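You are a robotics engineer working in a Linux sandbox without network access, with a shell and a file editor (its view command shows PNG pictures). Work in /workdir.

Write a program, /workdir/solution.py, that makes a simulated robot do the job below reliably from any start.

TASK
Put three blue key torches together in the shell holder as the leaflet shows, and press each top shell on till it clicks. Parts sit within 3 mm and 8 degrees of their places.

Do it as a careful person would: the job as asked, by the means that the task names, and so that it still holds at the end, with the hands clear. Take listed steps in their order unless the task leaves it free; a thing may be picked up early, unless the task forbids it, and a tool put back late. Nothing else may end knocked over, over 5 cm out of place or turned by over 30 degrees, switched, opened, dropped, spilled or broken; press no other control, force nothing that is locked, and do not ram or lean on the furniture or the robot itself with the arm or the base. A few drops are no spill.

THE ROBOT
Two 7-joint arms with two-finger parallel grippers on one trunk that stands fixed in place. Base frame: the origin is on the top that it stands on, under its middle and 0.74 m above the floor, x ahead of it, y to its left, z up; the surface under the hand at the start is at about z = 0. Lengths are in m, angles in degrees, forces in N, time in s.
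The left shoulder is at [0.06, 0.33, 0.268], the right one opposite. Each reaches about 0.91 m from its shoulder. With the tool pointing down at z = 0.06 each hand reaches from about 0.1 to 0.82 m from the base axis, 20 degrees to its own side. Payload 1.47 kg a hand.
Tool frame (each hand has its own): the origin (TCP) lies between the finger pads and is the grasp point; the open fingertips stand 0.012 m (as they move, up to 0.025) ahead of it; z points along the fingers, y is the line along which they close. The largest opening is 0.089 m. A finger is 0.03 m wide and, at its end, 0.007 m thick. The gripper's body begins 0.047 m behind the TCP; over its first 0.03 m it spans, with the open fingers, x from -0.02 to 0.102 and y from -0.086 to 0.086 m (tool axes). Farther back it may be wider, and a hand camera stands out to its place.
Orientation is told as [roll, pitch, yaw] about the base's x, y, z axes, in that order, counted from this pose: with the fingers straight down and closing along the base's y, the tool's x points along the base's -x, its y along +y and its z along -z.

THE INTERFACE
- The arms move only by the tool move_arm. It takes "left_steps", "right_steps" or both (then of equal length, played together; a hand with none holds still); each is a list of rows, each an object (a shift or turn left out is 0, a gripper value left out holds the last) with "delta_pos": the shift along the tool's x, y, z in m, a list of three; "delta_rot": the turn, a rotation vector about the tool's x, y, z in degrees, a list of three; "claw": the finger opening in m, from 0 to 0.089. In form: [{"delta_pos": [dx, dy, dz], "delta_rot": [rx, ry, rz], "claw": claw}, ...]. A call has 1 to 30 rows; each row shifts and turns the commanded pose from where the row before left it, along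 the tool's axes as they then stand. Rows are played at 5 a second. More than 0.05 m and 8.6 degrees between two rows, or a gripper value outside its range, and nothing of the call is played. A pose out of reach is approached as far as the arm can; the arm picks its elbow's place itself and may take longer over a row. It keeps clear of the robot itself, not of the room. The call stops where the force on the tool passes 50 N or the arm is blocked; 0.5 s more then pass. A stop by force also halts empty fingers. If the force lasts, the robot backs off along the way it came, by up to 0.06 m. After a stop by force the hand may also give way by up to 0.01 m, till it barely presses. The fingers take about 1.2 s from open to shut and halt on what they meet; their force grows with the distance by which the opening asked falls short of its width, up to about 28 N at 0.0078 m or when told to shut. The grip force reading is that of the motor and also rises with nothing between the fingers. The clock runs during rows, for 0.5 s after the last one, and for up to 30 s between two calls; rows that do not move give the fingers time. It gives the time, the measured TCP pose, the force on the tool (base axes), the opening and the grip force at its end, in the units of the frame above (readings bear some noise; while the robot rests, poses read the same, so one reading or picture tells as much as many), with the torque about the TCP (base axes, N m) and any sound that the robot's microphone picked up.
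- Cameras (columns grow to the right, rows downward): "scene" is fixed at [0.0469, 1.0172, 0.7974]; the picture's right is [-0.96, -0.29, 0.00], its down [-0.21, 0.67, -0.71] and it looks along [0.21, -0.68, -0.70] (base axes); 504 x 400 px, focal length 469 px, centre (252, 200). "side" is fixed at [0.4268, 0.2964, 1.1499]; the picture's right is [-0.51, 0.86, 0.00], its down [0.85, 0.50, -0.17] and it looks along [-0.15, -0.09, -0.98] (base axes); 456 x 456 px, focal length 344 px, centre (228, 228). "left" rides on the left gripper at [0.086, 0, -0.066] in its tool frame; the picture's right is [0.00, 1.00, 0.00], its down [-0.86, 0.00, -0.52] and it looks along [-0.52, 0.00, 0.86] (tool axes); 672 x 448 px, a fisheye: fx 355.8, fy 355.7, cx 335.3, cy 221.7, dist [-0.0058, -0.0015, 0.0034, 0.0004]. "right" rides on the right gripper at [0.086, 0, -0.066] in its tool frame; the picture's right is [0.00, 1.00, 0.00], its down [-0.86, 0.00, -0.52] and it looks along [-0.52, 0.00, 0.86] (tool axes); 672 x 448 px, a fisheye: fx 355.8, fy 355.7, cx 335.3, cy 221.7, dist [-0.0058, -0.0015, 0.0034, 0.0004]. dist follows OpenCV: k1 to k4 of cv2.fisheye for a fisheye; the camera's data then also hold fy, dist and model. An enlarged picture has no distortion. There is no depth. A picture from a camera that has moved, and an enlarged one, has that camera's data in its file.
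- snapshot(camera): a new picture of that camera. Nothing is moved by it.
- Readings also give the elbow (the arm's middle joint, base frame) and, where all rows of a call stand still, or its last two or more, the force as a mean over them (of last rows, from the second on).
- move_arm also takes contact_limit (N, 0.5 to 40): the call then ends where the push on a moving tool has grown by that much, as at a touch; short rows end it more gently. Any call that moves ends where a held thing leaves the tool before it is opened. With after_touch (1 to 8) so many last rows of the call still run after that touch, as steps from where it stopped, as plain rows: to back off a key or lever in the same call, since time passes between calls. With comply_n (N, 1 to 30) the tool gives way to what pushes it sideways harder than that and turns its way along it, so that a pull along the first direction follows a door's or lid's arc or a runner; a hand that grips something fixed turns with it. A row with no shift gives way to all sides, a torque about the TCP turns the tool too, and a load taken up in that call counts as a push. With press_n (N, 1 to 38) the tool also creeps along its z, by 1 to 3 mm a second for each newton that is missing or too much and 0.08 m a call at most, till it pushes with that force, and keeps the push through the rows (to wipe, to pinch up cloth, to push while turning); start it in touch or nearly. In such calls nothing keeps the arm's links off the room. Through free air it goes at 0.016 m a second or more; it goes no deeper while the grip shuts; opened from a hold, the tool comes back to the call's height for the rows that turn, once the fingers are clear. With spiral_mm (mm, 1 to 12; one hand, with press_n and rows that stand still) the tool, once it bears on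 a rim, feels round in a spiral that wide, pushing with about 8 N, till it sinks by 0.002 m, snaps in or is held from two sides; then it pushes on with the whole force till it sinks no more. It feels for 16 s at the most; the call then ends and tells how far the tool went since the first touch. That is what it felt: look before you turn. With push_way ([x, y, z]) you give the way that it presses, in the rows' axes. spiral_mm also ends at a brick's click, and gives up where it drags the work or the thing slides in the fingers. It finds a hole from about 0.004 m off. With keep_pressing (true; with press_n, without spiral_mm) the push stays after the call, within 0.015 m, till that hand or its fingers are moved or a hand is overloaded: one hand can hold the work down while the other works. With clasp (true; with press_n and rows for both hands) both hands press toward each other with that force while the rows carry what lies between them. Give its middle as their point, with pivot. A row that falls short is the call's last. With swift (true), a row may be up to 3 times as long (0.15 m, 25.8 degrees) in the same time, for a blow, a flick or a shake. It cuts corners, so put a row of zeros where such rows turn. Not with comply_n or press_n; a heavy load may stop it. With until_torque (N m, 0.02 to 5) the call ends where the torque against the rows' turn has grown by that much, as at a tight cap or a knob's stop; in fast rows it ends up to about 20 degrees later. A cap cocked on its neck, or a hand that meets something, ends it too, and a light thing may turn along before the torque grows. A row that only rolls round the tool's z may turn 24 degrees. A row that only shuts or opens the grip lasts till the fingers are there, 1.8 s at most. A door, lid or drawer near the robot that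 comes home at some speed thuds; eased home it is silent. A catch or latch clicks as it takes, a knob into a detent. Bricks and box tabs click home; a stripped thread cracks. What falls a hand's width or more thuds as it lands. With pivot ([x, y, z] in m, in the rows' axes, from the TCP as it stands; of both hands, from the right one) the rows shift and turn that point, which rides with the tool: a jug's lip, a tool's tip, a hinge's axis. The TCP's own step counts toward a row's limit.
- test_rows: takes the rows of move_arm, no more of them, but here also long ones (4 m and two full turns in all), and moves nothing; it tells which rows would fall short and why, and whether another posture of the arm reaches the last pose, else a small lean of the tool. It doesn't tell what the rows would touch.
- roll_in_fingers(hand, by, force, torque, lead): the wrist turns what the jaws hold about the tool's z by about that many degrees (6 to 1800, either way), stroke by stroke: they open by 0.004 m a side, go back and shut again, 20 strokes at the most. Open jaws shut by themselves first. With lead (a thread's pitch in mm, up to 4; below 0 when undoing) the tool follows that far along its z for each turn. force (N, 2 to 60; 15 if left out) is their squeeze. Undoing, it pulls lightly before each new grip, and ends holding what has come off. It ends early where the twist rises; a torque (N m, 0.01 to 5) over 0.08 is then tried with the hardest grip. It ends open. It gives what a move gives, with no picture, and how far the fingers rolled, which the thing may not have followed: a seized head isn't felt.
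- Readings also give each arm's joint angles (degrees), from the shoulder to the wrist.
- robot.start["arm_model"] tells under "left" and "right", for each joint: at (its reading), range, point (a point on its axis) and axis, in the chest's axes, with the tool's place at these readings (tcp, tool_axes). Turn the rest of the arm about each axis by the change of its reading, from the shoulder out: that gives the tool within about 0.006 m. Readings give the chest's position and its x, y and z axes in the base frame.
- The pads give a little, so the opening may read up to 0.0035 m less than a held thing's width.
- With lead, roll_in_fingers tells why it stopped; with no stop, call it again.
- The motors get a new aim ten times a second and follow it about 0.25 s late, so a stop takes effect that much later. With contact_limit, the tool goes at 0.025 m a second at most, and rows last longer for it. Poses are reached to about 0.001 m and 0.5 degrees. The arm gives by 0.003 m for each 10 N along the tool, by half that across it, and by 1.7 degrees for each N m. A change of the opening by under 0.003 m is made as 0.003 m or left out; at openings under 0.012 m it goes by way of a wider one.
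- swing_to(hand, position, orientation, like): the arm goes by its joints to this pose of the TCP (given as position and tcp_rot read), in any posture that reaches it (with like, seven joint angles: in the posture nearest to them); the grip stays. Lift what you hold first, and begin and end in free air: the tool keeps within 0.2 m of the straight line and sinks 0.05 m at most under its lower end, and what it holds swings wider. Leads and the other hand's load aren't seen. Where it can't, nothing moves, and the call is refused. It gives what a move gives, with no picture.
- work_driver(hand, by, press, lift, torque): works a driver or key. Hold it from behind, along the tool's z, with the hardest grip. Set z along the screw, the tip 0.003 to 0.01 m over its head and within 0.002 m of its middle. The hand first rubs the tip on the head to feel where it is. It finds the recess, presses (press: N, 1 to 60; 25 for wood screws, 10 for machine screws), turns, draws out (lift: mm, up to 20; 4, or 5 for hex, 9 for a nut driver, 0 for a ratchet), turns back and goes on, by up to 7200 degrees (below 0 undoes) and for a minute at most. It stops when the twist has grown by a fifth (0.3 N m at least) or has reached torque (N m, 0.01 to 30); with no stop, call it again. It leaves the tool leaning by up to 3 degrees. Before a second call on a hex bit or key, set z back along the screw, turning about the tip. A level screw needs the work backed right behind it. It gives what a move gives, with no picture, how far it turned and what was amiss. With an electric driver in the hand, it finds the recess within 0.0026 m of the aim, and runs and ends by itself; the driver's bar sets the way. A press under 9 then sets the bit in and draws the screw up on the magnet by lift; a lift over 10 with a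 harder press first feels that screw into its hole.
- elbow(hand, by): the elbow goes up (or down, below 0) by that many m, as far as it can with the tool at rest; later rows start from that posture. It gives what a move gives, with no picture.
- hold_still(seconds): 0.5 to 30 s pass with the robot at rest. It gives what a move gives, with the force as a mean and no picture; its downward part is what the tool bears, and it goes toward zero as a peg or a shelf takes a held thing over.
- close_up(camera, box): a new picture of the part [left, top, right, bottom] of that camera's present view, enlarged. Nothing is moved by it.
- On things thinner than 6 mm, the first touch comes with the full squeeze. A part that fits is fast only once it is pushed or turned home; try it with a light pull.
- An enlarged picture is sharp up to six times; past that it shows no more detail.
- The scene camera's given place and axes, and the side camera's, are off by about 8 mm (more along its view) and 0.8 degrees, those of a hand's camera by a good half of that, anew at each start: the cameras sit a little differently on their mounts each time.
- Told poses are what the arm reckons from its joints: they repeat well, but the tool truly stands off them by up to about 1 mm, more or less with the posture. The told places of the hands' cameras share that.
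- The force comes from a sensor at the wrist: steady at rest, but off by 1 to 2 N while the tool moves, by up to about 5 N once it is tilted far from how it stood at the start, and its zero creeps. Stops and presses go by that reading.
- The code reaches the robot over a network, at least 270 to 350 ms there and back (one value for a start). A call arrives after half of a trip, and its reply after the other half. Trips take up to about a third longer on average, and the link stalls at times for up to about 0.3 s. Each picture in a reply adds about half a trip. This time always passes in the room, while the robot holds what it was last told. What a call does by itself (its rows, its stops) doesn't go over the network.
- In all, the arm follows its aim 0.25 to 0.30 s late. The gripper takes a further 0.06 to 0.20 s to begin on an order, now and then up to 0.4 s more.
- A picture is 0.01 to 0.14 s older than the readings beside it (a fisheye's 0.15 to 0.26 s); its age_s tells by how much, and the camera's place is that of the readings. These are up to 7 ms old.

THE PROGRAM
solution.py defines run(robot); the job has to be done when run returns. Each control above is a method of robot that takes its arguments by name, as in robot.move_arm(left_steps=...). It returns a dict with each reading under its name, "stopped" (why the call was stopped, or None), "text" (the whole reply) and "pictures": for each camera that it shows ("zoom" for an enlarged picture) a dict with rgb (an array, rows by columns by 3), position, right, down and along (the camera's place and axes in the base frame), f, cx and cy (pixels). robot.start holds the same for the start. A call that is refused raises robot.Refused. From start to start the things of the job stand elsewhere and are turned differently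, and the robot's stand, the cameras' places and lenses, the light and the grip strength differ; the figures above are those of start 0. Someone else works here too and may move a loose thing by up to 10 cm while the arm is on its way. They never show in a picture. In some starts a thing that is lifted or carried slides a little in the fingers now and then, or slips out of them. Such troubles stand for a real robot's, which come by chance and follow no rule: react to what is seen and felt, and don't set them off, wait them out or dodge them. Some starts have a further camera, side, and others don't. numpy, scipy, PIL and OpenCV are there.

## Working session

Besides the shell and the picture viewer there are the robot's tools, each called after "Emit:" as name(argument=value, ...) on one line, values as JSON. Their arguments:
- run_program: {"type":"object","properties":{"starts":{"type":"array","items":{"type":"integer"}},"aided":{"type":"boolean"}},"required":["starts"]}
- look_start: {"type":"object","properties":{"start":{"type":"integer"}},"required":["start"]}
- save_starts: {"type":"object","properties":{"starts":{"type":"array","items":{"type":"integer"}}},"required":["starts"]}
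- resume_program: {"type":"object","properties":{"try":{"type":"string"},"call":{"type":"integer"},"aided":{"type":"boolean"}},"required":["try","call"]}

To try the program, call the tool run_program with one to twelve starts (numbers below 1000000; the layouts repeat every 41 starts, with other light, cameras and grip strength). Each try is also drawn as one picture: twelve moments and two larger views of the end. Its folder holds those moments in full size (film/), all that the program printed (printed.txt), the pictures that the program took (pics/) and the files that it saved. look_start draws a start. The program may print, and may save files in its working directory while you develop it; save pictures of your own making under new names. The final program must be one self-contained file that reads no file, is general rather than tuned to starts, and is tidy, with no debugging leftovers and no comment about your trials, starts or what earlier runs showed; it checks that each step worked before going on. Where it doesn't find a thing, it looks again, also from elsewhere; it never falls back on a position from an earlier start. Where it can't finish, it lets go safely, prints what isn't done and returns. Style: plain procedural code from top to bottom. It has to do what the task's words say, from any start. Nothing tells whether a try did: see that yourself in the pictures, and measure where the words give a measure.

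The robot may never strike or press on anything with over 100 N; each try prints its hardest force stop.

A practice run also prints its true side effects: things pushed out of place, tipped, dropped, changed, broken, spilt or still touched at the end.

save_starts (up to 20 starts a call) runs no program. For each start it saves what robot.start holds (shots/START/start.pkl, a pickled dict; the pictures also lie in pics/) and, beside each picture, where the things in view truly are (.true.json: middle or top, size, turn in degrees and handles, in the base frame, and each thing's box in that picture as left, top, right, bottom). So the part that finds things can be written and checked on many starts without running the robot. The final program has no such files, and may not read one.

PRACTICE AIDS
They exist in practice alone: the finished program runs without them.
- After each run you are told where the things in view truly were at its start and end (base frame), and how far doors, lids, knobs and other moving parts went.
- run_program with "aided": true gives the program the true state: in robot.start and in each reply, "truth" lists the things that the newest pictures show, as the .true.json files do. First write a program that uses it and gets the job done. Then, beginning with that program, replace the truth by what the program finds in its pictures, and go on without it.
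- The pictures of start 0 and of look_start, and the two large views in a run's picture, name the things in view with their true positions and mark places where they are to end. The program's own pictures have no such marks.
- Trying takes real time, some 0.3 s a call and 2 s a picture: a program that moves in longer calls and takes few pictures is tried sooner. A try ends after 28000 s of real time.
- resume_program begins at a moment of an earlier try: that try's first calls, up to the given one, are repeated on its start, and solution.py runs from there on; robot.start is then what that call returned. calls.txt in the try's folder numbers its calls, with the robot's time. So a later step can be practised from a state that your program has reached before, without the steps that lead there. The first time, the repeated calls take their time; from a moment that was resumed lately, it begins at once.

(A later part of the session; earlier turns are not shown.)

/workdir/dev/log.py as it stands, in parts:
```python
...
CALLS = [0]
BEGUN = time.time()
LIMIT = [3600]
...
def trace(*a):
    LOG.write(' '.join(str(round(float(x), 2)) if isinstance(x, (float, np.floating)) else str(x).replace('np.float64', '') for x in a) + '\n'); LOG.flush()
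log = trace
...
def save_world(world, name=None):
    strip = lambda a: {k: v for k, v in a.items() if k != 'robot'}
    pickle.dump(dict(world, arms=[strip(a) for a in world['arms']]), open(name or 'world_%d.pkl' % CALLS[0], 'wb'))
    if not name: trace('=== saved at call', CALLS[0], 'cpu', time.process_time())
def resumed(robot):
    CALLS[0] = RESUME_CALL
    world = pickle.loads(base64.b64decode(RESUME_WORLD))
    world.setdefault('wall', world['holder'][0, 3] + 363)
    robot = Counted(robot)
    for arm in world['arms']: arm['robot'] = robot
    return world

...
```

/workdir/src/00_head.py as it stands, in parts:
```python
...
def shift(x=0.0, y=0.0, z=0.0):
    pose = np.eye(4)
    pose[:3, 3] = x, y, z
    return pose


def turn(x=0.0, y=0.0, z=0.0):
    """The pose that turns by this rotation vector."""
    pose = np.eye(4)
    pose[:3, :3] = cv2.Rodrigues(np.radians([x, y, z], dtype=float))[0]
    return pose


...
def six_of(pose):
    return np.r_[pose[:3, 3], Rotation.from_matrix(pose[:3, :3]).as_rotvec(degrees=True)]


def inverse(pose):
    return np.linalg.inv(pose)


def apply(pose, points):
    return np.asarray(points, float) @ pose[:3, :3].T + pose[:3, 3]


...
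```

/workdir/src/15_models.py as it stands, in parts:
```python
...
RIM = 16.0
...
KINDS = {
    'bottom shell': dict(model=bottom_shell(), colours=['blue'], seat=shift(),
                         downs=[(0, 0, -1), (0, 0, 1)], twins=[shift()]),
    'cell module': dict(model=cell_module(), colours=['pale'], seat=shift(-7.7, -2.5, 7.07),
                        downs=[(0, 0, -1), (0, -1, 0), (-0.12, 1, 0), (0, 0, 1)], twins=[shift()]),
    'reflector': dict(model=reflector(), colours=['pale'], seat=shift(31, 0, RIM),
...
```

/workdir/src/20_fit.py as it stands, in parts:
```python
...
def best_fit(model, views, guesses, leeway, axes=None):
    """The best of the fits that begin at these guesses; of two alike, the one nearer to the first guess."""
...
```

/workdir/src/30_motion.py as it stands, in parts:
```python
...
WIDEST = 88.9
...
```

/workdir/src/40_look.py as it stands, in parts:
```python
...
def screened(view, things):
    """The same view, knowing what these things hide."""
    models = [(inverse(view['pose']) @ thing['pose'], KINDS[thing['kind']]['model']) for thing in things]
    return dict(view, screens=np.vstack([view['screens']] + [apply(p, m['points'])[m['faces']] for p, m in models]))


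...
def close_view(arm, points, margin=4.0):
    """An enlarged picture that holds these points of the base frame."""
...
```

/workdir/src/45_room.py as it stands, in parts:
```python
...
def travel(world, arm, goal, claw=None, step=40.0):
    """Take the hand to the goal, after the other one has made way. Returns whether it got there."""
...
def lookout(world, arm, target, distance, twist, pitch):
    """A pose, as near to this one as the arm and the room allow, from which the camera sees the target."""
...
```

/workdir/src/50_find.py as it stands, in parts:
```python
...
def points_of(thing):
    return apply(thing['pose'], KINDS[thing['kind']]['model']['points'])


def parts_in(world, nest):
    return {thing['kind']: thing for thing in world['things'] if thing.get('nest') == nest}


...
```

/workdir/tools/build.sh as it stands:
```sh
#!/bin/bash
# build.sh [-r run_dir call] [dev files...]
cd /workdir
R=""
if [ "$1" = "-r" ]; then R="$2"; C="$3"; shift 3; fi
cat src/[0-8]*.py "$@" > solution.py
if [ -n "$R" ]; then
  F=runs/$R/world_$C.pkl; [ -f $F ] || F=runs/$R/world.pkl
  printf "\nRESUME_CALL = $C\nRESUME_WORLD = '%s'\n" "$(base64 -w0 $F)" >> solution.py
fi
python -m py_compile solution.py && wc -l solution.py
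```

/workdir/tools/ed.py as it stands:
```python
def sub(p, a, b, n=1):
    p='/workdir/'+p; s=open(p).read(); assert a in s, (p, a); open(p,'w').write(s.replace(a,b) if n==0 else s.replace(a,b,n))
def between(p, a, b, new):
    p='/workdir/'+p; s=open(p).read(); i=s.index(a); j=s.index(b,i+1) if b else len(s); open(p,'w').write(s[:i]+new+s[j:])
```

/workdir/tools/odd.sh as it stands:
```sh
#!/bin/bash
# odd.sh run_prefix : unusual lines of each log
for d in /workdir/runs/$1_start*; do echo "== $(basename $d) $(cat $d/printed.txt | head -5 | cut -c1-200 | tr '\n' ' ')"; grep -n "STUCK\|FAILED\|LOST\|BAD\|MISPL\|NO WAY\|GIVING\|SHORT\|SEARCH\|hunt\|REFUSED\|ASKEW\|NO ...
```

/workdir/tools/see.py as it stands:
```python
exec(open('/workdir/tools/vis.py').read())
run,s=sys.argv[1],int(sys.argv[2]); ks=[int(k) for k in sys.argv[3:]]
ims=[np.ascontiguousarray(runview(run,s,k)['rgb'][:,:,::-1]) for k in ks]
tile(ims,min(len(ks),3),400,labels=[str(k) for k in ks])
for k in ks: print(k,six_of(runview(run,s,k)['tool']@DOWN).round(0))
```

Emit:
run_program(starts=[123,124,125,126,127,128,129])

```text
start 123: the program ran to its end; ended at 1285 s after 606 calls; force stops 0; side effects: none; picture: runs/083_start123/film.png
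truly, at the start (base frame, m): bottom shell middle [0.3, 0.538, 0.01], turned 149.0 degrees; cell module middle [0.462, 0.151, 0.009], turned 101.0 degrees; lamp reflector middle [0.245, 0.347, 0.012], turned -34.0 degrees; large button middle [0.395, 0.118, 0.004], turned 59.0 degrees; swivel ring middle [0.268, 0.071, 0.013], turned 0.0 degrees; bottom shell middle [0.493, 0.687, 0.01], turned -55.0 degrees; cell module middle [0.174, 0.293, 0.009], turned 59.0 degrees; lamp reflector middle [0.161, 0.054, 0.012], turned 130.0 degrees; large button middle [0.161, 0.561, 0.004], turned 88.0 degrees; swivel ring middle [0.268, 0.015, 0.013], turned 0.0 degrees; bottom shell middle [0.421, 0.503, 0.01], turned 121.0 degrees; cell module middle [0.114, 0.612, 0.009], turned 92.0 degrees; lamp reflector middle [0.451, -0.148, 0.012], turned 31.0 degrees; large button middle [0.149, 0.477, 0.004], turned -86.0 degrees; swivel ring middle [0.268, -0.041, 0.013], turned 0.0 degrees; top shell middle [0.179, 0.201, 0.008], turned -159.0 degrees
truly, at the end (base frame, m): bottom shell middle [0.384, 0.273, 0.018], turned 1.0 degrees; cell module middle [0.377, 0.346, 0.024], turned 1.0 degrees; lamp reflector middle [0.415, 0.35, 0.024], turned 2.0 degrees; large button middle [0.391, 0.206, 0.024], turned -38.0 degrees; swivel ring middle [0.323, 0.271, 0.024], turned 0.0 degrees; bottom shell middle [0.385, 0.352, 0.018], turned 1.0 degrees; cell module middle [0.376, 0.267, 0.024], turned 1.0 degrees; lamp reflector middle [0.414, 0.271, 0.024], turned 1.0 degrees; large button middle [0.391, 0.286, 0.024], turned -39.0 degrees; swivel ring middle [0.324, 0.349, 0.024], turned 1.0 degrees; bottom shell middle [0.384, 0.193, 0.018], turned 1.0 degrees; cell module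 middle [0.376, 0.188, 0.024], turned 1.0 degrees; lamp reflector middle [0.414, 0.19, 0.024], turned 1.0 degrees; large button middle [0.392, 0.365, 0.024], turned -37.0 degrees; swivel ring middle [0.323, 0.19, 0.024], turned 3.0 degrees; top shell middle [0.385, 0.352, 0.032], turned 1.0 degrees

start 124: the program ran to its end; ended at 1385 s after 656 calls; force stops 0; side effects: none; picture: runs/083_start124/film.png
truly, at the start (base frame, m): bottom shell middle [0.57, 0.243, 0.01], turned -179.0 degrees; cell module middle [0.586, 0.348, 0.009], turned 164.0 degrees; lamp reflector middle [0.225, -0.356, 0.012], turned 50.0 degrees; large button middle [0.249, 0.14, 0.004], turned -79.0 degrees; swivel ring middle [0.135, -0.018, 0.013], turned 20.0 degrees; bottom shell middle [0.325, 0.304, 0.01], turned 173.0 degrees; cell module middle [0.187, 0.431, 0.009], turned 103.0 degrees; lamp reflector middle [0.524, -0.305, 0.012], turned -78.0 degrees; large button middle [0.271, 0.381, 0.004], turned -78.0 degrees; swivel ring middle [0.154, -0.071, 0.013], turned 20.0 degrees; bottom shell middle [0.509, 0.43, 0.01], turned 51.0 degrees; cell module middle [0.398, 0.415, 0.009], turned -126.0 degrees; lamp reflector middle [0.333, -0.092, 0.012], turned 130.0 degrees; large button middle [0.311, 0.41, 0.004], turned 121.0 degrees; swivel ring middle [0.174, -0.123, 0.013], turned 20.0 degrees; top shell middle [0.448, -0.113, 0.008], turned -12.0 degrees
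truly, at the end (base frame, m): bottom shell middle [0.383, 0.154, 0.018], turned 0.0 degrees; cell module middle [0.376, 0.068, 0.024], turned 0.0 degrees; lamp reflector middle [0.414, 0.151, 0.024], turned 0.0 degrees; swivel ring middle [0.323, 0.151, 0.024], turned 2.0 degrees; bottom shell middle [0.384, -0.006, 0.018], turned 0.0 degrees; cell module middle [0.375, 0.148, 0.024], turned 0.0 degrees; lamp reflector middle [0.415, 0.07, 0.024], turned 0.0 degrees; large button middle [0.391, 0.166, 0.024], turned -38.0 degrees; swivel ring middle [0.323, 0.072, 0.024], turned 1.0 degrees; bottom shell middle [0.384, 0.074, 0.018], turned 0.0 degrees; cell module middle [0.376, -0.013, 0.024], turned 0.0 degrees; lamp reflector middle [0.415, -0.009, 0.024], turned 0.0 degrees; large button middle [0.392, 0.087, 0.024], turned -40.0 degrees; swivel ring middle [0.323, -0.009, 0.024], turned 0.0 degrees; top shell middle [0.384, -0.006, 0.032], turned 0.0 degrees; top shell middle [0.384, 0.074, 0.032], turned 0.0 degrees

start 125: the program ran to its end; ended at 1362 s after 620 calls; force stops 0; side effects: none; picture: runs/083_start125/film.png
truly, at the start (base frame, m): bottom shell middle [0.194, 0.549, 0.01], turned -15.0 degrees; cell module middle [0.233, 0.451, 0.009], turned 100.0 degrees; lamp reflector middle [0.331, 0.197, 0.011], turned 171.0 degrees; large button middle [0.47, 0.545, 0.004], turned -46.0 degrees; swivel ring middle [0.186, 0.199, 0.013], turned -19.0 degrees; bottom shell middle [0.199, 0.758, 0.01], turned -108.0 degrees; cell module middle [0.091, 0.607, 0.009], turned 103.0 degrees; lamp reflector middle [0.17, 0.411, 0.012], turned -149.0 degrees; large button middle [0.556, 0.701, 0.004], turned 99.0 degrees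; swivel ring middle [0.168, 0.146, 0.013], turned -19.0 degrees; bottom shell middle [0.372, 0.634, 0.01], turned -9.0 degrees; cell module middle [0.468, 0.619, 0.009], turned 128.0 degrees; lamp reflector middle [0.331, 0.173, 0.011], turned -48.0 degrees; large button middle [0.138, 0.619, 0.004], turned 17.0 degrees; swivel ring middle [0.149, 0.093, 0.013], turned -19.0 degrees; top shell middle [0.424, -0.025, 0.008], turned 159.0 degrees
truly, at the end (base frame, m): bottom shell middle [0.384, 0.373, 0.018], turned 0.0 degrees; cell module middle [0.377, 0.447, 0.024], turned 1.0 degrees; lamp reflector middle [0.415, 0.37, 0.024], turned 0.0 degrees; large button middle [0.392, 0.386, 0.024], turned -39.0 degrees; swivel ring middle [0.323, 0.451, 0.024], turned 1.0 degrees; bottom shell middle [0.385, 0.453, 0.018], turned 1.0 degrees; cell module middle [0.377, 0.287, 0.024], turned 2.0 degrees; lamp reflector middle [0.415, 0.45, 0.024], turned 1.0 degrees; large button middle [0.392, 0.466, 0.024], turned -37.0 degrees; swivel ring middle [0.323, 0.372, 0.024], turned 0.0 degrees; bottom shell middle [0.385, 0.293, 0.018], turned 2.0 degrees; cell module middle [0.376, 0.368, 0.024], turned 1.0 degrees; lamp reflector middle [0.416, 0.29, 0.024], turned 1.0 degrees; large button middle [0.393, 0.306, 0.024], turned -38.0 degrees; swivel ring middle [0.324, 0.29, 0.024], turned 1.0 degrees; top shell middle [0.385, 0.453, 0.032], turned 1.0 degrees

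start 126: the program ran to its end; ended at 1416 s after 659 calls; force stops 0; side effects: none; picture: runs/083_start126/film.png
truly, at the start (base frame, m): bottom shell middle [0.183, 0.261, 0.01], turned 128.0 degrees; cell module middle [0.155, 0.442, 0.009], turned -55.0 degrees; lamp reflector middle [0.265, 0.273, 0.012], turned 79.0 degrees; large button middle [0.498, 0.422, 0.004], turned -62.0 degrees; swivel ring middle [0.304, 0.072, 0.013], turned -3.0 degrees; bottom shell middle [0.083, 0.513, 0.01], turned -93.0 degrees; cell module middle [0.284, 0.639, 0.009], turned -95.0 degrees; lamp reflector middle [0.132, 0.129, 0.012], turned -134.0 degrees; large button middle [0.479, 0.619, 0.004], turned -82.0 degrees; swivel ring middle [0.301, 0.016, 0.013], turned -3.0 degrees; bottom shell middle [0.433, 0.53, 0.01], turned 57.0 degrees; cell module middle [0.251, 0.544, 0.009], turned -15.0 degrees; lamp reflector middle [0.158, -0.121, 0.012], turned 88.0 degrees; large button middle [0.294, 0.568, 0.004], turned 95.0 degrees; swivel ring middle [0.299, -0.039, 0.013], turned -3.0 degrees; top shell middle [0.483, 0.346, 0.008], turned 73.0 degrees
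truly, at the end (base frame, m): bottom shell middle [0.384, 0.353, 0.018], turned 1.0 degrees; cell module middle [0.376, 0.347, 0.024], turned 1.0 degrees; lamp reflector middle [0.415, 0.19, 0.024], turned -1.0 degrees; large button middle [0.392, 0.366, 0.024], turned -38.0 degrees; swivel ring middle [0.324, 0.351, 0.024], turned 2.0 degrees; bottom shell middle [0.384, 0.272, 0.018], turned 1.0 degrees; cell module middle [0.378, 0.188, 0.024], turned 0.0 degrees; lamp reflector middle [0.415, 0.351, 0.024], turned 1.0 degrees; large button middle [0.392, 0.285, 0.024], turned -39.0 degrees; swivel ring middle [0.324, 0.193, 0.024], turned 1.0 degrees; bottom shell middle [0.385, 0.194, 0.018], turned 0.0 degrees; cell module middle [0.377, 0.267, 0.024], turned 0.0 degrees; lamp reflector middle [0.415, 0.27, 0.024], turned -1.0 degrees; large button middle [0.393, 0.207, 0.024], turned -39.0 degrees; swivel ring middle [0.323, 0.27, 0.024], turned 0.0 degrees; top shell middle [0.384, 0.353, 0.032], turned 1.0 degrees

start 127: the program ran to its end; ended at 1349 s after 632 calls; force stops 0; side effects: none; picture: runs/083_start127/film.png
truly, at the start (base frame, m): bottom shell middle [0.427, 0.195, 0.01], turned 102.0 degrees; cell module middle [0.273, 0.563, 0.009], turned 128.0 degrees; lamp reflector middle [0.202, 0.225, 0.011], turned 165.0 degrees; large button middle [0.196, 0.277, 0.004], turned 32.0 degrees; swivel ring middle [0.113, -0.07, 0.013], turned -2.0 degrees; bottom shell middle [0.335, 0.408, 0.01], turned 23.0 degrees; cell module middle [0.051, 0.438, 0.009], turned 116.0 degrees; lamp reflector middle [0.275, -0.087, 0.012], turned -145.0 degrees; large button middle [0.174, 0.322, 0.004], turned -17.0 degrees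; swivel ring middle [0.111, -0.126, 0.013], turned -2.0 degrees; bottom shell middle [0.402, 0.599, 0.01], turned 46.0 degrees; cell module middle [0.193, 0.507, 0.009], turned 41.0 degrees; lamp reflector middle [0.086, 0.061, 0.012], turned -9.0 degrees; large button middle [0.357, 0.334, 0.004], turned 19.0 degrees; swivel ring middle [0.109, -0.182, 0.013], turned -2.0 degrees; top shell middle [0.434, 0.019, 0.008], turned -93.0 degrees
truly, at the end (base frame, m): bottom shell middle [0.334, 0.203, 0.018], turned 1.0 degrees; cell module middle [0.327, 0.037, 0.024], turned 0.0 degrees; lamp reflector middle [0.365, 0.04, 0.024], turned 0.0 degrees; large button middle [0.342, 0.216, 0.024], turned -38.0 degrees; swivel ring middle [0.274, 0.04, 0.024], turned 0.0 degrees; bottom shell middle [0.335, 0.042, 0.018], turned 0.0 degrees; lamp reflector middle [0.364, 0.12, 0.024], turned 0.0 degrees; large button middle [0.341, 0.137, 0.024], turned -40.0 degrees; swivel ring middle [0.272, 0.121, 0.024], turned 1.0 degrees; bottom shell middle [0.334, 0.124, 0.018], turned 0.0 degrees; lamp reflector middle [0.364, 0.2, 0.024], turned 1.0 degrees; large button middle [0.342, 0.055, 0.024], turned -39.0 degrees; swivel ring middle [0.273, 0.201, 0.024], turned 1.0 degrees; top shell middle [0.334, 0.203, 0.032], turned 1.0 degrees; top shell middle [0.335, 0.042, 0.032], turned 0.0 degrees; top shell middle [0.334, 0.124, 0.032], turned 0.0 degrees

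start 128: the program ran to its end; ended at 1144 s after 546 calls; force stops 0; side effects: none; picture: runs/083_start128/film.png
truly, at the start (base frame, m): bottom shell middle [0.129, 0.689, 0.01], turned 20.0 degrees; cell module middle [0.469, 0.361, 0.009], turned 71.0 degrees; lamp reflector middle [0.165, 0.393, 0.012], turned -180.0 degrees; large button middle [0.342, 0.602, 0.004], turned -125.0 degrees; swivel ring middle [0.286, 0.121, 0.013], turned 1.0 degrees; bottom shell middle [0.244, 0.589, 0.01], turned -110.0 degrees; cell module middle [0.287, 0.68, 0.009], turned -130.0 degrees; lamp reflector middle [0.302, -0.075, 0.011], turned 82.0 degrees; swivel ring middle [0.287, 0.065, 0.013], turned 1.0 degrees; bottom shell middle [0.594, 0.712, 0.01], turned -80.0 degrees; cell module middle [0.429, 0.618, 0.009], turned 105.0 degrees; lamp reflector middle [0.145, 0.036, 0.012], turned -9.0 degrees; large button middle [0.239, 0.502, 0.004], turned -72.0 degrees; swivel ring middle [0.289, 0.009, 0.013], turned 1.0 degrees; top shell middle [0.607, 0.086, 0.008], turned 88.0 degrees; top shell middle [0.35, 0.193, 0.008], turned 6.0 degrees
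truly, at the end (base frame, m): bottom shell middle [0.384, 0.293, 0.018], turned 2.0 degrees; cell module middle [0.377, 0.367, 0.024], turned 0.0 degrees; large button middle [0.392, 0.466, 0.024], turned -38.0 degrees; swivel ring middle [0.323, 0.451, 0.024], turned 1.0 degrees; bottom shell middle [0.385, 0.453, 0.018], turned 1.0 degrees; cell module middle [0.377, 0.448, 0.024], turned 1.0 degrees; lamp reflector middle [0.415, 0.291, 0.024], turned 1.0 degrees; large button middle [0.392, 0.385, 0.024], turned -37.0 degrees; swivel ring middle [0.323, 0.369, 0.024], turned 2.0 degrees; bottom shell middle [0.384, 0.373, 0.018], turned 1.0 degrees; cell module middle [0.377, 0.287, 0.024], turned 2.0 degrees; lamp reflector middle [0.415, 0.37, 0.024], turned 2.0 degrees; large button middle [0.392, 0.306, 0.024], turned -38.0 degrees; swivel ring middle [0.324, 0.29, 0.024], turned 0.0 degrees; top shell middle [0.385, 0.453, 0.032], turned 1.0 degrees; top shell middle [0.384, 0.293, 0.032], turned 2.0 degrees

start 129: the program ran to its end; ended at 1840 s after 804 calls; force stops 0; side effects: none; picture: runs/083_start129/film.png
truly, at the start (base frame, m): bottom shell middle [0.603, 0.453, 0.01], turned -4.0 degrees; cell module middle [0.346, 0.348, 0.009], turned 97.0 degrees; lamp reflector middle [0.334, 0.023, 0.011], turned -84.0 degrees; large button middle [0.245, 0.402, 0.004], turned 92.0 degrees; swivel ring middle [0.268, -0.029, 0.013], turned 0.0 degrees; bottom shell middle [0.24, 0.229, 0.01], turned 43.0 degrees; cell module middle [0.139, 0.406, 0.009], turned -85.0 degrees; lamp reflector middle [0.158, 0.084, 0.012], turned -140.0 degrees; large button middle [0.15, 0.2, 0.004], turned -161.0 degrees; swivel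 ring middle [0.268, -0.085, 0.013], turned 0.0 degrees; bottom shell middle [0.563, 0.558, 0.01], turned -21.0 degrees; cell module middle [0.24, 0.529, 0.009], turned 58.0 degrees; lamp reflector middle [0.235, 0.11, 0.012], turned 72.0 degrees; large button middle [0.497, 0.418, 0.004], turned -145.0 degrees; swivel ring middle [0.268, -0.141, 0.013], turned 0.0 degrees; top shell middle [0.403, -0.264, 0.008], turned 116.0 degrees
truly, at the end (base frame, m): bottom shell middle [0.385, 0.173, 0.018], turned 1.0 degrees; cell module middle [0.377, 0.087, 0.024], turned 1.0 degrees; lamp reflector middle [0.415, 0.17, 0.024], turned 1.0 degrees; large button middle [0.393, 0.186, 0.024], turned -38.0 degrees; swivel ring middle [0.324, 0.086, 0.021], turned 13.0 degrees; bottom shell middle [0.385, 0.252, 0.018], turned 1.0 degrees; cell module middle [0.377, 0.247, 0.024], turned 2.0 degrees; large button middle [0.392, 0.265, 0.024], turned -38.0 degrees; swivel ring middle [0.324, 0.17, 0.024], turned 1.0 degrees; bottom shell middle [0.385, 0.093, 0.018], turned 1.0 degrees; cell module middle [0.378, 0.167, 0.024], turned 0.0 degrees; lamp reflector middle [0.415, 0.25, 0.024], turned 1.0 degrees; swivel ring middle [0.325, 0.249, 0.024], turned 3.0 degrees; top shell middle [0.385, 0.252, 0.032], turned 1.0 degrees; top shell middle [0.385, 0.173, 0.032], turned 1.0 degrees; top shell middle [0.385, 0.093, 0.032], turned 1.0 degrees
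```

```bash
cd /workdir; tools/odd.sh 083 10
```

```text
== 083_start123 
117: SPIRAL [-0.94 -0.35 -0.91] [0.13 1.37 4.86] ["left joints allow a turn about the tool's z of: [200.0, -150.0]", 'the left tool went since the fir
== 083_start124 
142: FELL SHORT left [439.96 -36.91 84.71 36.98 -0.07 0.05] [-0.1, 0.9, 20.0, 142.5, -0.9, 36.7, -88.7] ((131.23863586522359), (70.62876825781599)) st
143: LOST cell module [435.83 201.06 49.46 0.44 -0.41 71.03] 6.0 time: 477.4 ng left the tool; the commanded pose is now the measured one
199: GIVING UP THIS GRIP
276: check cell module [3.24 0.37 -0.38 0.48 0.06 0.08] 0.7 BAD
442: FELL SHORT left [452.28 -34.56 72.59 34.63 -0.07 0.05] [71.8, 44.9, -23.1, 81.3, 19.1, 57.8, 86.9] ((267.0367884476729), (137.67216412348503)) st
443: LOST top shell [413.61 -200.13 34.16 0.07 0.17 -137.56] 36.4 time: 1226.7 ng left the tool; the commanded pose is now the measured one
== 083_start125 
123: SPIRAL [-1.93 -0.64 -1.88] [-0.07 0.48 4.9 ] ["left joints allow a turn about the tool's z of: [190.0, -210.0]", 'the left tool went since the fi
142: SPIRAL [-2.49 0.94 -0.92] [-0.12 -0.08 5.44] ["left joints allow a turn about the tool's z of: [180.0, -190.0]", 'the left tool went since the fi
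172: SPIRAL [-2.83 -0.69 -1.02] [-0.11 -0.43 4.98] ["left joints allow a turn about the tool's z of: [150.0, -200.0]", 'the left tool went since the f
268: check button [-1.51 0.14 -2.26 1.39 0.26 -1.9 ] 0.66 BAD
317: check button [-1.67 0.04 -2.18 1.16 0.28 -1.17] 0.64 BAD
== 083_start126 
175: FELL SHORT left [290.48 3.23 84.52 176.68 0.14 -0.03] [-24.6, -26.5, 15.3, 167.6, 11.1, 38.6, -47.7] ((47.2813043507159), (28.009016434150638)) s
176: LOST cell module [327.56 382.52 49.89 -0.09 0.29 -27.99] 5.6 time: 509.6 ng left the tool; the commanded pose is now the measured one
280: check reflector [2.26 -0.02 2.27 3.68 -2.45 -0.15] 0.65 BAD
336: check button [-1.9 0.12 -2.24 1.58 0.27 -1.85] 0.66 BAD
410: GRIP FAILED
== 083_start127 
144: SPIRAL [-0.85 -1.27 -1.03] [-1.8 0.54 5.24] ["left joints allow a turn about the tool's z of: [210.0, -180.0]", 'the left tool went since the fir
187: STUCK
== 083_start128 
265: check button [-3.59 0.39 -6.39 8.86 6.77 -16.22] 0.33 BAD
268:[88] check button [2. 3.82 7.26 13.51 -8.34 -7.55] 0.33 BAD
== 083_start129 
149: FELL SHORT left [306.69 42.18 79.91 228.02 0. -36.11] [-24.1, -13.6, -8.2, 159.9, 8.5, 68.8, 11.8] ((74.2896373242218), (41.4359838708491)) stopp
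150: LOST cell module [210.44 377.58 49. -0.01 0.66 -51.24] 24.1 time: 473.4 ng left the tool; the commanded pose is now the measured one
161: FELL SHORT left [285.44 -36.58 78.33 306.78 0. 34.26] [-8.5, -12.5, -2.2, 156.3, 18.3, 46.9, 24.6] ((74.86805315742217), (65.0197736286475)) stop
162: LOST cell module [349.81 334.88 52.89 -68.66 20.53 -38.53] 24.5 time: 502.4 ng left the tool; the commanded pose is now the measured one
206: GIVING UP THIS GRIP
438: FELL SHORT right [643.04 56.97 72.62 303.22 -0.09 -0.01] [42.4, 17.0, 14.8, 124.1, -6.9, 40.2, -118.2] ((158.16337799365527), (0.4715813477269886
439: LOST top shell [337.23 71.51 32.13 -0.32 -0.05 -0.14] 36.4 time: 1221.7 ng left the tool; the commanded pose is now the measured one
447:hunt top shell [320.18 55.98 18. ] 20 [(0.37), (0.38), (0.34), (0.34)] [321.16 56.56 41.36 -172.33 22.01 -2.77]
453:hunt top shell [320.18 55.98 18. ] 20 [(0.37), (0.33), (0.38), (0.45), (0.33)] [319.85 51.1 42.53 -157.61 19.22 -3.62]
461:hunt top shell [321.59 54.98 18. ] 20 [(0.39), (0.55), (0.27), (0.09), (0.14)] [322.14 55.39 41.79 -172.59 22.12 -3.06]
```

```bash
cd /workdir; sed -n '425,600p' runs/083_start129/log.txt | grep -v "lower\|confirm\|opened\|identify" | sed 's/  */ /g; s/\[ /[/g' | cut -c1-160 | head -100
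```

```text
=== saved at call 556 cpu 181.79
top shell to 1 right price 0.0 
[119] nest 1 [0.73 -2.3 0.37 -0.23 0.02 0.19] 0.64
 check bottom shell [0.73 -2.31 0.38 -0.28 0.02 0.18] 0.65 
 check button [0.23 -0.11 -0.54 -0.17 0.48 -0.33] 0.63 
 check cell module [0.07 0.48 -0.47 0.15 0.29 0. ] 0.73 
 check swivel ring [0.34 0.69 -1.01 -0.66 0.89 -0.1 ] 0.63 
 check reflector [0.49 0.41 -1.4 6.13 -0.52 -1.5 ] 0.68 
[120] look top shell right [405.96 -263. -15.45 -0.04 0.27 116.06] moved [-1.94 0.87 1.07 0.25 0.14 -0.51] [0.84, 0.84, 0.84, 0.11]
 gripped -0.15 44.4 [-0.7 0.08 0.66] [-0.97 0.08 -0.4 ]
 >> stopped in row 8 (right hand): the held thing left the tool; the commanded pose is now the measured one []
 FELL SHORT right [643.04 56.97 72.62 303.22 -0.09 -0.01] [42.4, 17.0, 14.8, 124.1, -6.9, 40.2, -118.2] ((158.16337799365527), (0.4715813477269886)) stopped in 
 LOST top shell [337.23 71.51 32.13 -0.32 -0.05 -0.14] 36.4 time: 1221.7 ng left the tool; the commanded pose is now the measured one
hunt top shell [320.18 55.98 18. ] 20 [(0.37), (0.38), (0.34), (0.34)] [321.16 56.56 41.36 -172.33 22.01 -2.77]
hunt top shell [320.18 55.98 18. ] 20 [(0.37), (0.33), (0.38), (0.45), (0.33)] [319.85 51.1 42.53 -157.61 19.22 -3.62]
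 unwind right None [-33.3, -46.8, 94.0, 119.9, 18.8, 55.9, 77.0] [486.82 74.93 175.75 80.44 0. 31. ]
hunt top shell [321.59 54.98 18. ] 20 [(0.39), (0.55), (0.27), (0.09), (0.14)] [322.14 55.39 41.79 -172.59 22.12 -3.06]
=== saved at call 592 cpu 331.67
top shell to 1 right price 14.96 relay
[131] look top shell right [325.64 56.61 34.85 -166.97 18.81 -0.96] moved [2.93 -1.3 7.18 5.79 -2.2 -1.56] [0.42, 0.36, 0.36, 0.2]
=== saved at call 594 cpu 336.2
 asked left [468.34 -78.98 27.98 193.36 -0.08 -24. ] 44.4 56.41 2.85 left hand would fall short: row 15, 16, 17, 18, 19, 20, 21, 22 (row 15: the arm would meet 
top shell to 1 left price 2.85 relay
 unwind first left [-148.6, 43.0, 111.4, 104.0, 140.4, -93.6, -133.5] [329.43 79.85 330.1 180.15 0. 0.1 ]
[132] look top shell left [106.38 -26.11 -15.59 0.18 -0.09 114.21] moved [-0.7 0.23 0.29 0.1 -0.57 -0.15] [0.76, 0.76, 0.76, 0.16]
 gripped -0.68 43.7 [-1.4 0.73 0.69] [-0.75 0.56 -0.25]
 laid top shell [211.27 165.99 -15.79 0.08 -0.15 44.71]
=== saved at call 616 cpu 343.44
top shell to 1 right price 1.0 
[133] nest 1 [1.1 -0.69 0.2 0.11 -0.09 0.33] 0.69
 check bottom shell [1.1 -0.68 0.21 0.13 -0.09 0.33] 0.69 
 check button [0.04 -0.3 0.56 2.03 -1.56 0.31] 0.66 
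 check cell module [-0.55 -0.5 -1.43 -0.47 0.22 -0.2 ] 0.81 
 check swivel ring [-0.75 -0.11 -1.07 0.46 1.05 -0.29] 0.55 
 check reflector [-0.45 -0.15 -0.97 8.84 -0.6 -1.71] 0.81 
[134] look top shell right [211.36 167.2 -15.16 -0.41 0.13 43.58] moved [-1.04 0.16 0.84 -0.32 0.27 -1.62] [0.84, 0.84, 0.84, 0.14]
 gripped -0.57 44.4 [-0.61 0.34 0.23] [0.36 -0.12 -0.17]
[135] held [0.25 -0.2 -0.11 0.15 0.02 -0.09] 0.78 gap 44.4
 grip off 0 -0.01 0.72
[136] nest 1 [0.13 -0.39 -0.06 0.15 -0.1 0.41] 0.69
 left top shell 2.09 spare 0 nudge (0, 0)
 pressed 12 [0.2 -0.1 -0.1 -0.4 -0.5 0. ] [-0.9 -0.2 1.8] time: 1432.6 ["stopped in row 8 (right hand): the force on the tool changed by as much as was asked; t
 pressed 32 [0.5 0.11 1.4 -0.6 -0.1 -0. ] [-1.1 -0.1 1.7] heard: snap time: 1445.1 ["stopped in row 18 (right hand): the force on the tool changed by as much as
[137] top [0.13 -0.74 0.92 0.4 -0.19 0.3 ] 0.88
 ring [-0.28 -0.12 -1.12 0.26 3.8 -0.68] 0.5
=== saved at call 647 cpu 357.29
NO WAY top shell
 unwind right None [-36.7, -53.6, 56.6, 131.4, 66.3, 60.4, -45.2] [340. 40. 330. 180. -0. 35.]
 found top shell [321.29 54.89 43.2 -171.68 20.21 -1.64] -13.45 0.65
 asked right [274.19 80.67 38.35 122.87 -6.59 62.37] 44.4 70.35 16.44 every row is in reach
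top shell to 2 right price 16.44 relay
[162] look top shell right [322.28 53.46 41.74 -166.62 19.19 -0.21] moved [1.29 1.34 1.31 5. -1.55 -0.18] [0.68, 0.69, 0.69, 0.22]
=== saved at call 704 cpu 405.21
 asked right [261.31 80.47 37.88 120.38 -12.78 65.39] 44.4 69.58 15.32 every row is in reach
top shell to 2 right price 15.32 relay
[163] look top shell right [322.03 52.68 41.17 -166.66 19.34 -0.41] moved [-0.05 0.92 0.38 -0.03 0.15 0.08] [0.69, 0.68, 0.68, 0.27]
 gripped -8.46 53.6 [-0.19 -0.16 0.83] [0.51 -0.02 -8.67]
 >> None ['right hand out of reach, approached as far as the arm can: row 4 (row 4: joint 6, 7 at its end (1 is at the shoulder); short by 0.023 m and 4.0 degre
 unwind right fell short [24.0, 56.5, 50.4, 89.6, 136.0, -95.1, -174.4] [529.59 48.83 114.06 221.37 0. -50.72]
 SWING REFUSED it found no way there; nothing moved
 SWING REFUSED it found no way there; nothing moved
 SWING REFUSED it found no way there; nothing moved
 SWING REFUSED it found no way there; nothing moved
 >> None ['right hand out of reach, approached as far as the arm can: row 5 (row 5: joint 6, 7 at its end (1 is at the shoulder); short by 0.007 m and 2.0 degre
 FELL SHORT right [529.59 48.83 114.06 221.37 0. -50.72] [-1.2, 40.8, 81.0, 102.0, 139.9, -94.7, -175.5] ((171.66192197954356), (31.410732535469535)) fell short
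 STOP FAILED
 >> None ['right hand out of reach, approached as far as the arm can: row 2 (row 2: joint 6, 7 at its end (1 is at the shoulder); short by 0.01 m and 0.0 degree
 >> None ['right hand out of reach, approached as far as the arm can: row 1 (row 1: joint 6, 7 at its end (1 is at the shoulder); short by 0.015 m and 3.0 degre
 unwind right fell short [-0.9, 40.7, 80.7, 102.3, 139.4, -94.7, -175.1] [544.8 50.21 114.06 219.99 0. -50.72]
 >> stopped in row 3 (right hand): the held thing left the tool; the commanded pose is now the measured one []
 LOST top shell [413.14 -157.91 27.44 65.08 30.52 -43.37] 36.0 time: 1675.0 st axes: [[1.0, 0.0, 0.0], [0.0, 1.0, 0.0], [0.0, 0.0, 1.0]]
hunt top shell [243.95 -225.73 18. ] 20 [(0.84), (0.51), (0.3), (0.17)] [232.1 -227.07 -14.78 0.98 -0.17 -40.64]
=== saved at call 742 cpu 423.91
top shell to 2 right price 1.28 relay
 unwind right None [60.6, -44.5, -61.5, 169.8, -22.8, 53.5, -110.4] [253.03 7.45 75.74 312.11 0.99 24. ]
[169] look top shell right [230.73 -227.75 -15.19 0.38 0.02 -40.51] moved [-0.59 -1.42 -0.38 -0.62 -0.03 0.14] [0.86, 0.86, 0.86, 0.15]
 gripped -0.53 44.1 [-0.26 0.22 -0.36] [-0.43 0.29 -0.51]
 laid top shell [347.86 -232.18 -15.33 0.13 -0.12 -44.83]
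=== saved at call 761 cpu 426.34
top shell to 2 right price 0.0 
[170] nest 2 [0.16 -1.24 0.8 0.03 -0.08 0.65] 0.67
 check bottom shell [0.15 -1.26 0.83 -0.06 -0.07 0.65] 0.67 
 check button [1. 0.54 -0.98 0.16 0.28 -1.92] 0.65 
 check reflector [0.25 0.07 -1.28 -0.12 -0.19 0.38] 0.67 
 check swivel ring [-0.02 0.72 -0.66 -1.43 0.97 -0.26] 0.62 
 check cell module [0.54 0.64 -0.42 0.76 0.36 0.12] 0.74 
[171] look top shell right [348.28 -232.13 -15.14 0.28 0.1 -44.91] moved [0.68 0.38 0.86 0.22 0.19 -0.1 ] [0.87, 0.87, 0.87, 0.14]
 gripped -0.55 44.4 [-0.71 0.19 -0.06] [-0.2 -0.79 -0.61]
[172] held [0.02 -0.52 -0.28 -0.49 0.15 0.23] 0.77 gap 44.4
 grip off 0 0.41 0.82
[173] nest 2 [1. -0.95 1.2 0. -0.09 0.71] 0.71
 left top shell 1.02 spare 0 nudge (0, 0)
 pressed 12 [0.1 -0.9 0.19 -0.6 -0.1 -0.2 ] [-1.3 0.2 1.2] time: 1792.0 ["stopped in row 8 (right hand): the force on the tool changed by as much as was asked; 
 pressed 32 [0.5 -0.09 1.1 -0.7 -0.1 -0. ] [-1. 0.2 1.5] heard: snap time: 1805.2 ["stopped in row 21 (right hand): the force on the tool changed by as much as 
[174] top [-0.81 -1.54 1.16 1.49 0.06 1.18] 0.56
 ring [1.47 1.38 -2.66 -2.22 1.32 -5.43] 0.46
 RING ASKEW
 SQUARE UP swivel ring
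[175] top [-0.85 -1.23 1.85 2.69 0.3 1.02] 0.61
 ring [2.04 0.17 -2.42 2.17 -1.13 0.28] 0.55
```

View /workdir/runs/083_start129/film.png

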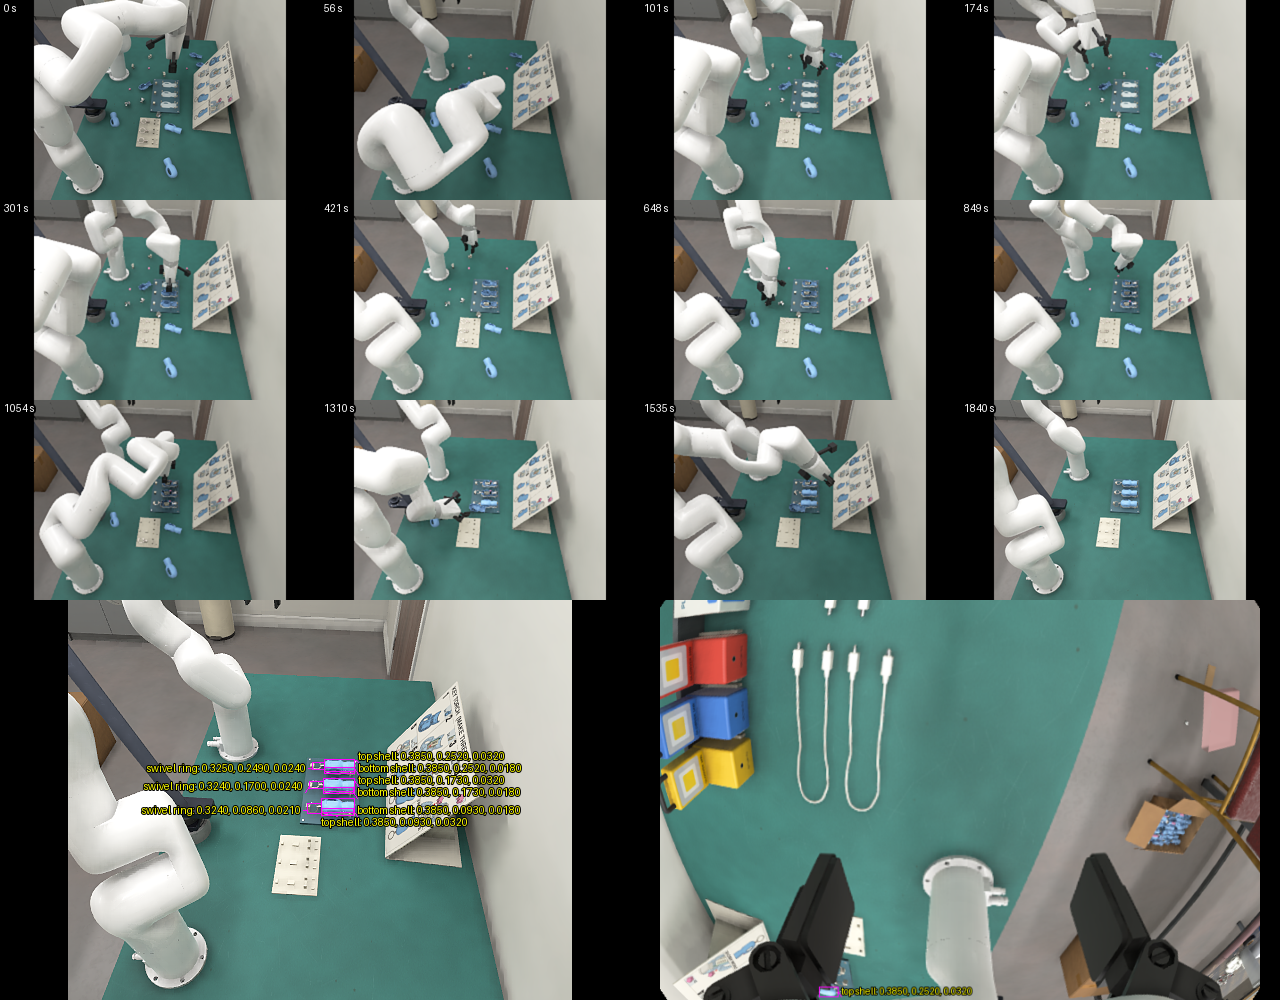

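```bash
cd /workdir; ls runs/083_start129/world_* | tail -3; tail -3 runs/083_start129/log.txt | cut -c1-100; python tools/see.py 083 129 130 131 163
```

```text
runs/083_start129/world_761.pkl
runs/083_start129/world_798.pkl
runs/083_start129/world_84.pkl
[175]   top [-0.85 -1.23  1.85  2.69  0.3   1.02] 0.61
  ring [ 2.04  0.17 -2.42  2.17 -1.13  0.28] 0.55
=== saved at call 798 cpu 439.08
130 [287.  69. 132. -42.   9. 151.]
131 [ 253.   14.   72.   75.   28. -128.]
163 [ 242.   13.   77.   84.   33. -135.]
```

View /workdir/v/m.png

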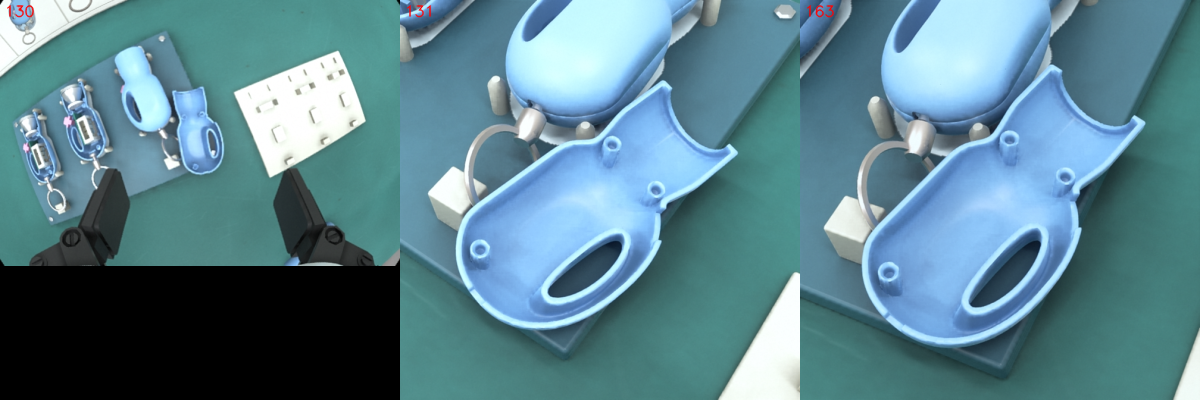

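```bash
cd /workdir; cat > /tmp/t.py <<'E'

def run(robot):
    world = resumed(robot)
    arm = world['arms'][1]
    top, ring = (parts_in(world, 0)[kind] for kind in ('top shell', 'swivel ring'))
    for twist, pitch in ((180, 31), (100, 20), (260, 10)):
        travel(world, arm, lookout(world, arm, apply(top['pose'], [-45, 0, RIM]), 150, twist, pitch), WIDEST)
        view = close_view(arm, np.vstack([points_of(top), points_of(ring)]), 6)
        guesses = [ring['pose'] @ shift(17) @ turn(z=yaw) @ turn(y=-abs(yaw) / 2) @ turn(x=roll) @ shift(-17) for yaw in (0, 6, -6, 14, -14) for roll in (0, 25, -25, 50, -50)]
        pose, found = best_fit(KINDS['swivel ring']['model'], [screened(view, [top])], guesses, (2, 2, 1.5, 15, 8, 8))
        trace('  ring', six_of(inverse(ring['pose']) @ pose), found)
    save_world(world)
E
echo "LIMIT[0]=600" > /tmp/n.py; tools/build.sh -r 083_start129 798 dev/log.py /tmp/n.py /tmp/t.py
```

```text
2015 solution.py
```

Emit:
resume_program(try="083_start129", call=798)

```text
start 129: the program crashed; ended at 1832 s after 0 calls; force stops 0; side effects: none; picture: runs/084_start129/film.png
truly, at the start (base frame, m): bottom shell middle [0.603, 0.453, 0.01], turned -4.0 degrees; cell module middle [0.346, 0.348, 0.009], turned 97.0 degrees; lamp reflector middle [0.334, 0.023, 0.011], turned -84.0 degrees; large button middle [0.245, 0.402, 0.004], turned 92.0 degrees; swivel ring middle [0.268, -0.029, 0.013], turned 0.0 degrees; bottom shell middle [0.24, 0.229, 0.01], turned 43.0 degrees; cell module middle [0.139, 0.406, 0.009], turned -85.0 degrees; lamp reflector middle [0.158, 0.084, 0.012], turned -140.0 degrees; large button middle [0.15, 0.2, 0.004], turned -161.0 degrees; swivel ring middle [0.268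, -0.085, 0.013], turned 0.0 degrees; bottom shell middle [0.563, 0.558, 0.01], turned -21.0 degrees; cell module middle [0.24, 0.529, 0.009], turned 58.0 degrees; lamp reflector middle [0.235, 0.11, 0.012], turned 72.0 degrees; large button middle [0.497, 0.418, 0.004], turned -145.0 degrees; swivel ring middle [0.268, -0.141, 0.013], turned 0.0 degrees; top shell middle [0.403, -0.264, 0.008], turned 116.0 degrees
truly, at the end (base frame, m): bottom shell middle [0.385, 0.173, 0.018], turned 1.0 degrees; cell module middle [0.377, 0.087, 0.024], turned 1.0 degrees; lamp reflector middle [0.415, 0.17, 0.024], turned 1.0 degrees; large button middle [0.393, 0.186, 0.024], turned -38.0 degrees; swivel ring middle [0.324, 0.086, 0.021], turned 13.0 degrees; bottom shell middle [0.385, 0.252, 0.018], turned 1.0 degrees; cell module middle [0.377, 0.246, 0.024], turned 1.0 degrees; large button middle [0.393, 0.265, 0.024], turned -38.0 degrees; swivel ring middle [0.324, 0.17, 0.024], turned 1.0 degrees; bottom shell middle [0.385, 0.093, 0.018], turned 1.0 degrees; cell module middle [0.378, 0.167, 0.024], turned 0.0 degrees; lamp reflector middle [0.415, 0.249, 0.024], turned 1.0 degrees; large button middle [0.392, 0.105, 0.024], turned -37.0 degrees; swivel ring middle [0.324, 0.248, 0.024], turned 3.0 degrees; top shell middle [0.187, -0.012, 0.008], turned -71.0 degrees; top shell middle [0.385, 0.173, 0.032], turned 1.0 degrees
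Traceback (most recent call last):
  File "solution.py", line 2007, in run
    travel(world, arm, lookout(world, arm, apply(top['pose'], [-45, 0, RIM]), 150, twist, pitch), WIDEST)
    ~~~~~~^^^^^^^^^^^^^^^^^^^^^^^^^^^^^^^^^^^^^^^^^^^^^^^^^^^^^^^^^^^^^^^^^^^^^^^^^^^^^^^^^^^^^^^^^^^^^^^
  File "solution.py", line 823, in travel
    stopped = move(arm, route(world, arm, goal, CARRY, gap) or [goal], step, claw)
  File "solution.py", line 586, in move
    stopped = play(arm, rows, **options)
  File "solution.py", line 569, in play
    stopped = note(arm, arm['robot'].move_arm(**{arm['hand'] + '_steps': rows}, **options))
                        ~~~~~~~~~~~~~~~~~~~~~^^^^^^^^^^^^^^^^^^^^^^^^^^^^^^^^^^^^^^^^^^^^^
  File "solution.py", line 1976, in call
    if time.time() - BEGUN > LIMIT[0]: raise TimeoutError
                                       ^^^^^^^^^^^^^^^^^^
TimeoutError
```

```bash
cd /workdir; cat runs/084_start129/log.txt; python tools/see.py 084 129 0 1 2
```

```text
Traceback (most recent call last):
  File "/workdir/tools/see.py", line 3, in <module>
    ims=[np.ascontiguousarray(runview(run,s,k)['rgb'][:,:,::-1]) for k in ks]
                              ~~~~~~~^^^^^^^^^
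  File "<string>", line 85, in runview
FileNotFoundError: [Errno 2] No such file or directory: '/workdir/runs/084_start129/meta.pkl'
```

View /workdir/v/m.png

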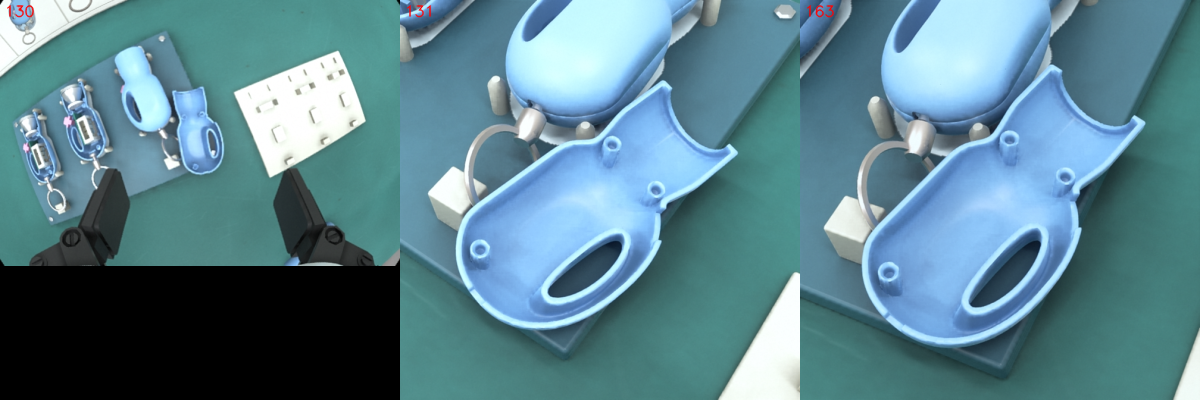

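```bash
cd /workdir; python - <<'E'
exec(open('tools/ed.py').read())
sub('dev/log.py',"            if time.time() - BEGUN > LIMIT[0]: raise TimeoutError\n            reply = getattr(self.robot, name)(**k)\n","            if BEGUN and time.time() - BEGUN[0] > LIMIT[0]: raise TimeoutError\n            reply = getattr(self.robot, name)(**k)\n            if not BEGUN: BEGUN.append(time.time())\n")
sub('dev/log.py',"BEGUN = time.time()","BEGUN = []")
E
tools/build.sh -r 083_start129 798 dev/log.py /tmp/n.py /tmp/t.py
```

```text
2016 solution.py
```

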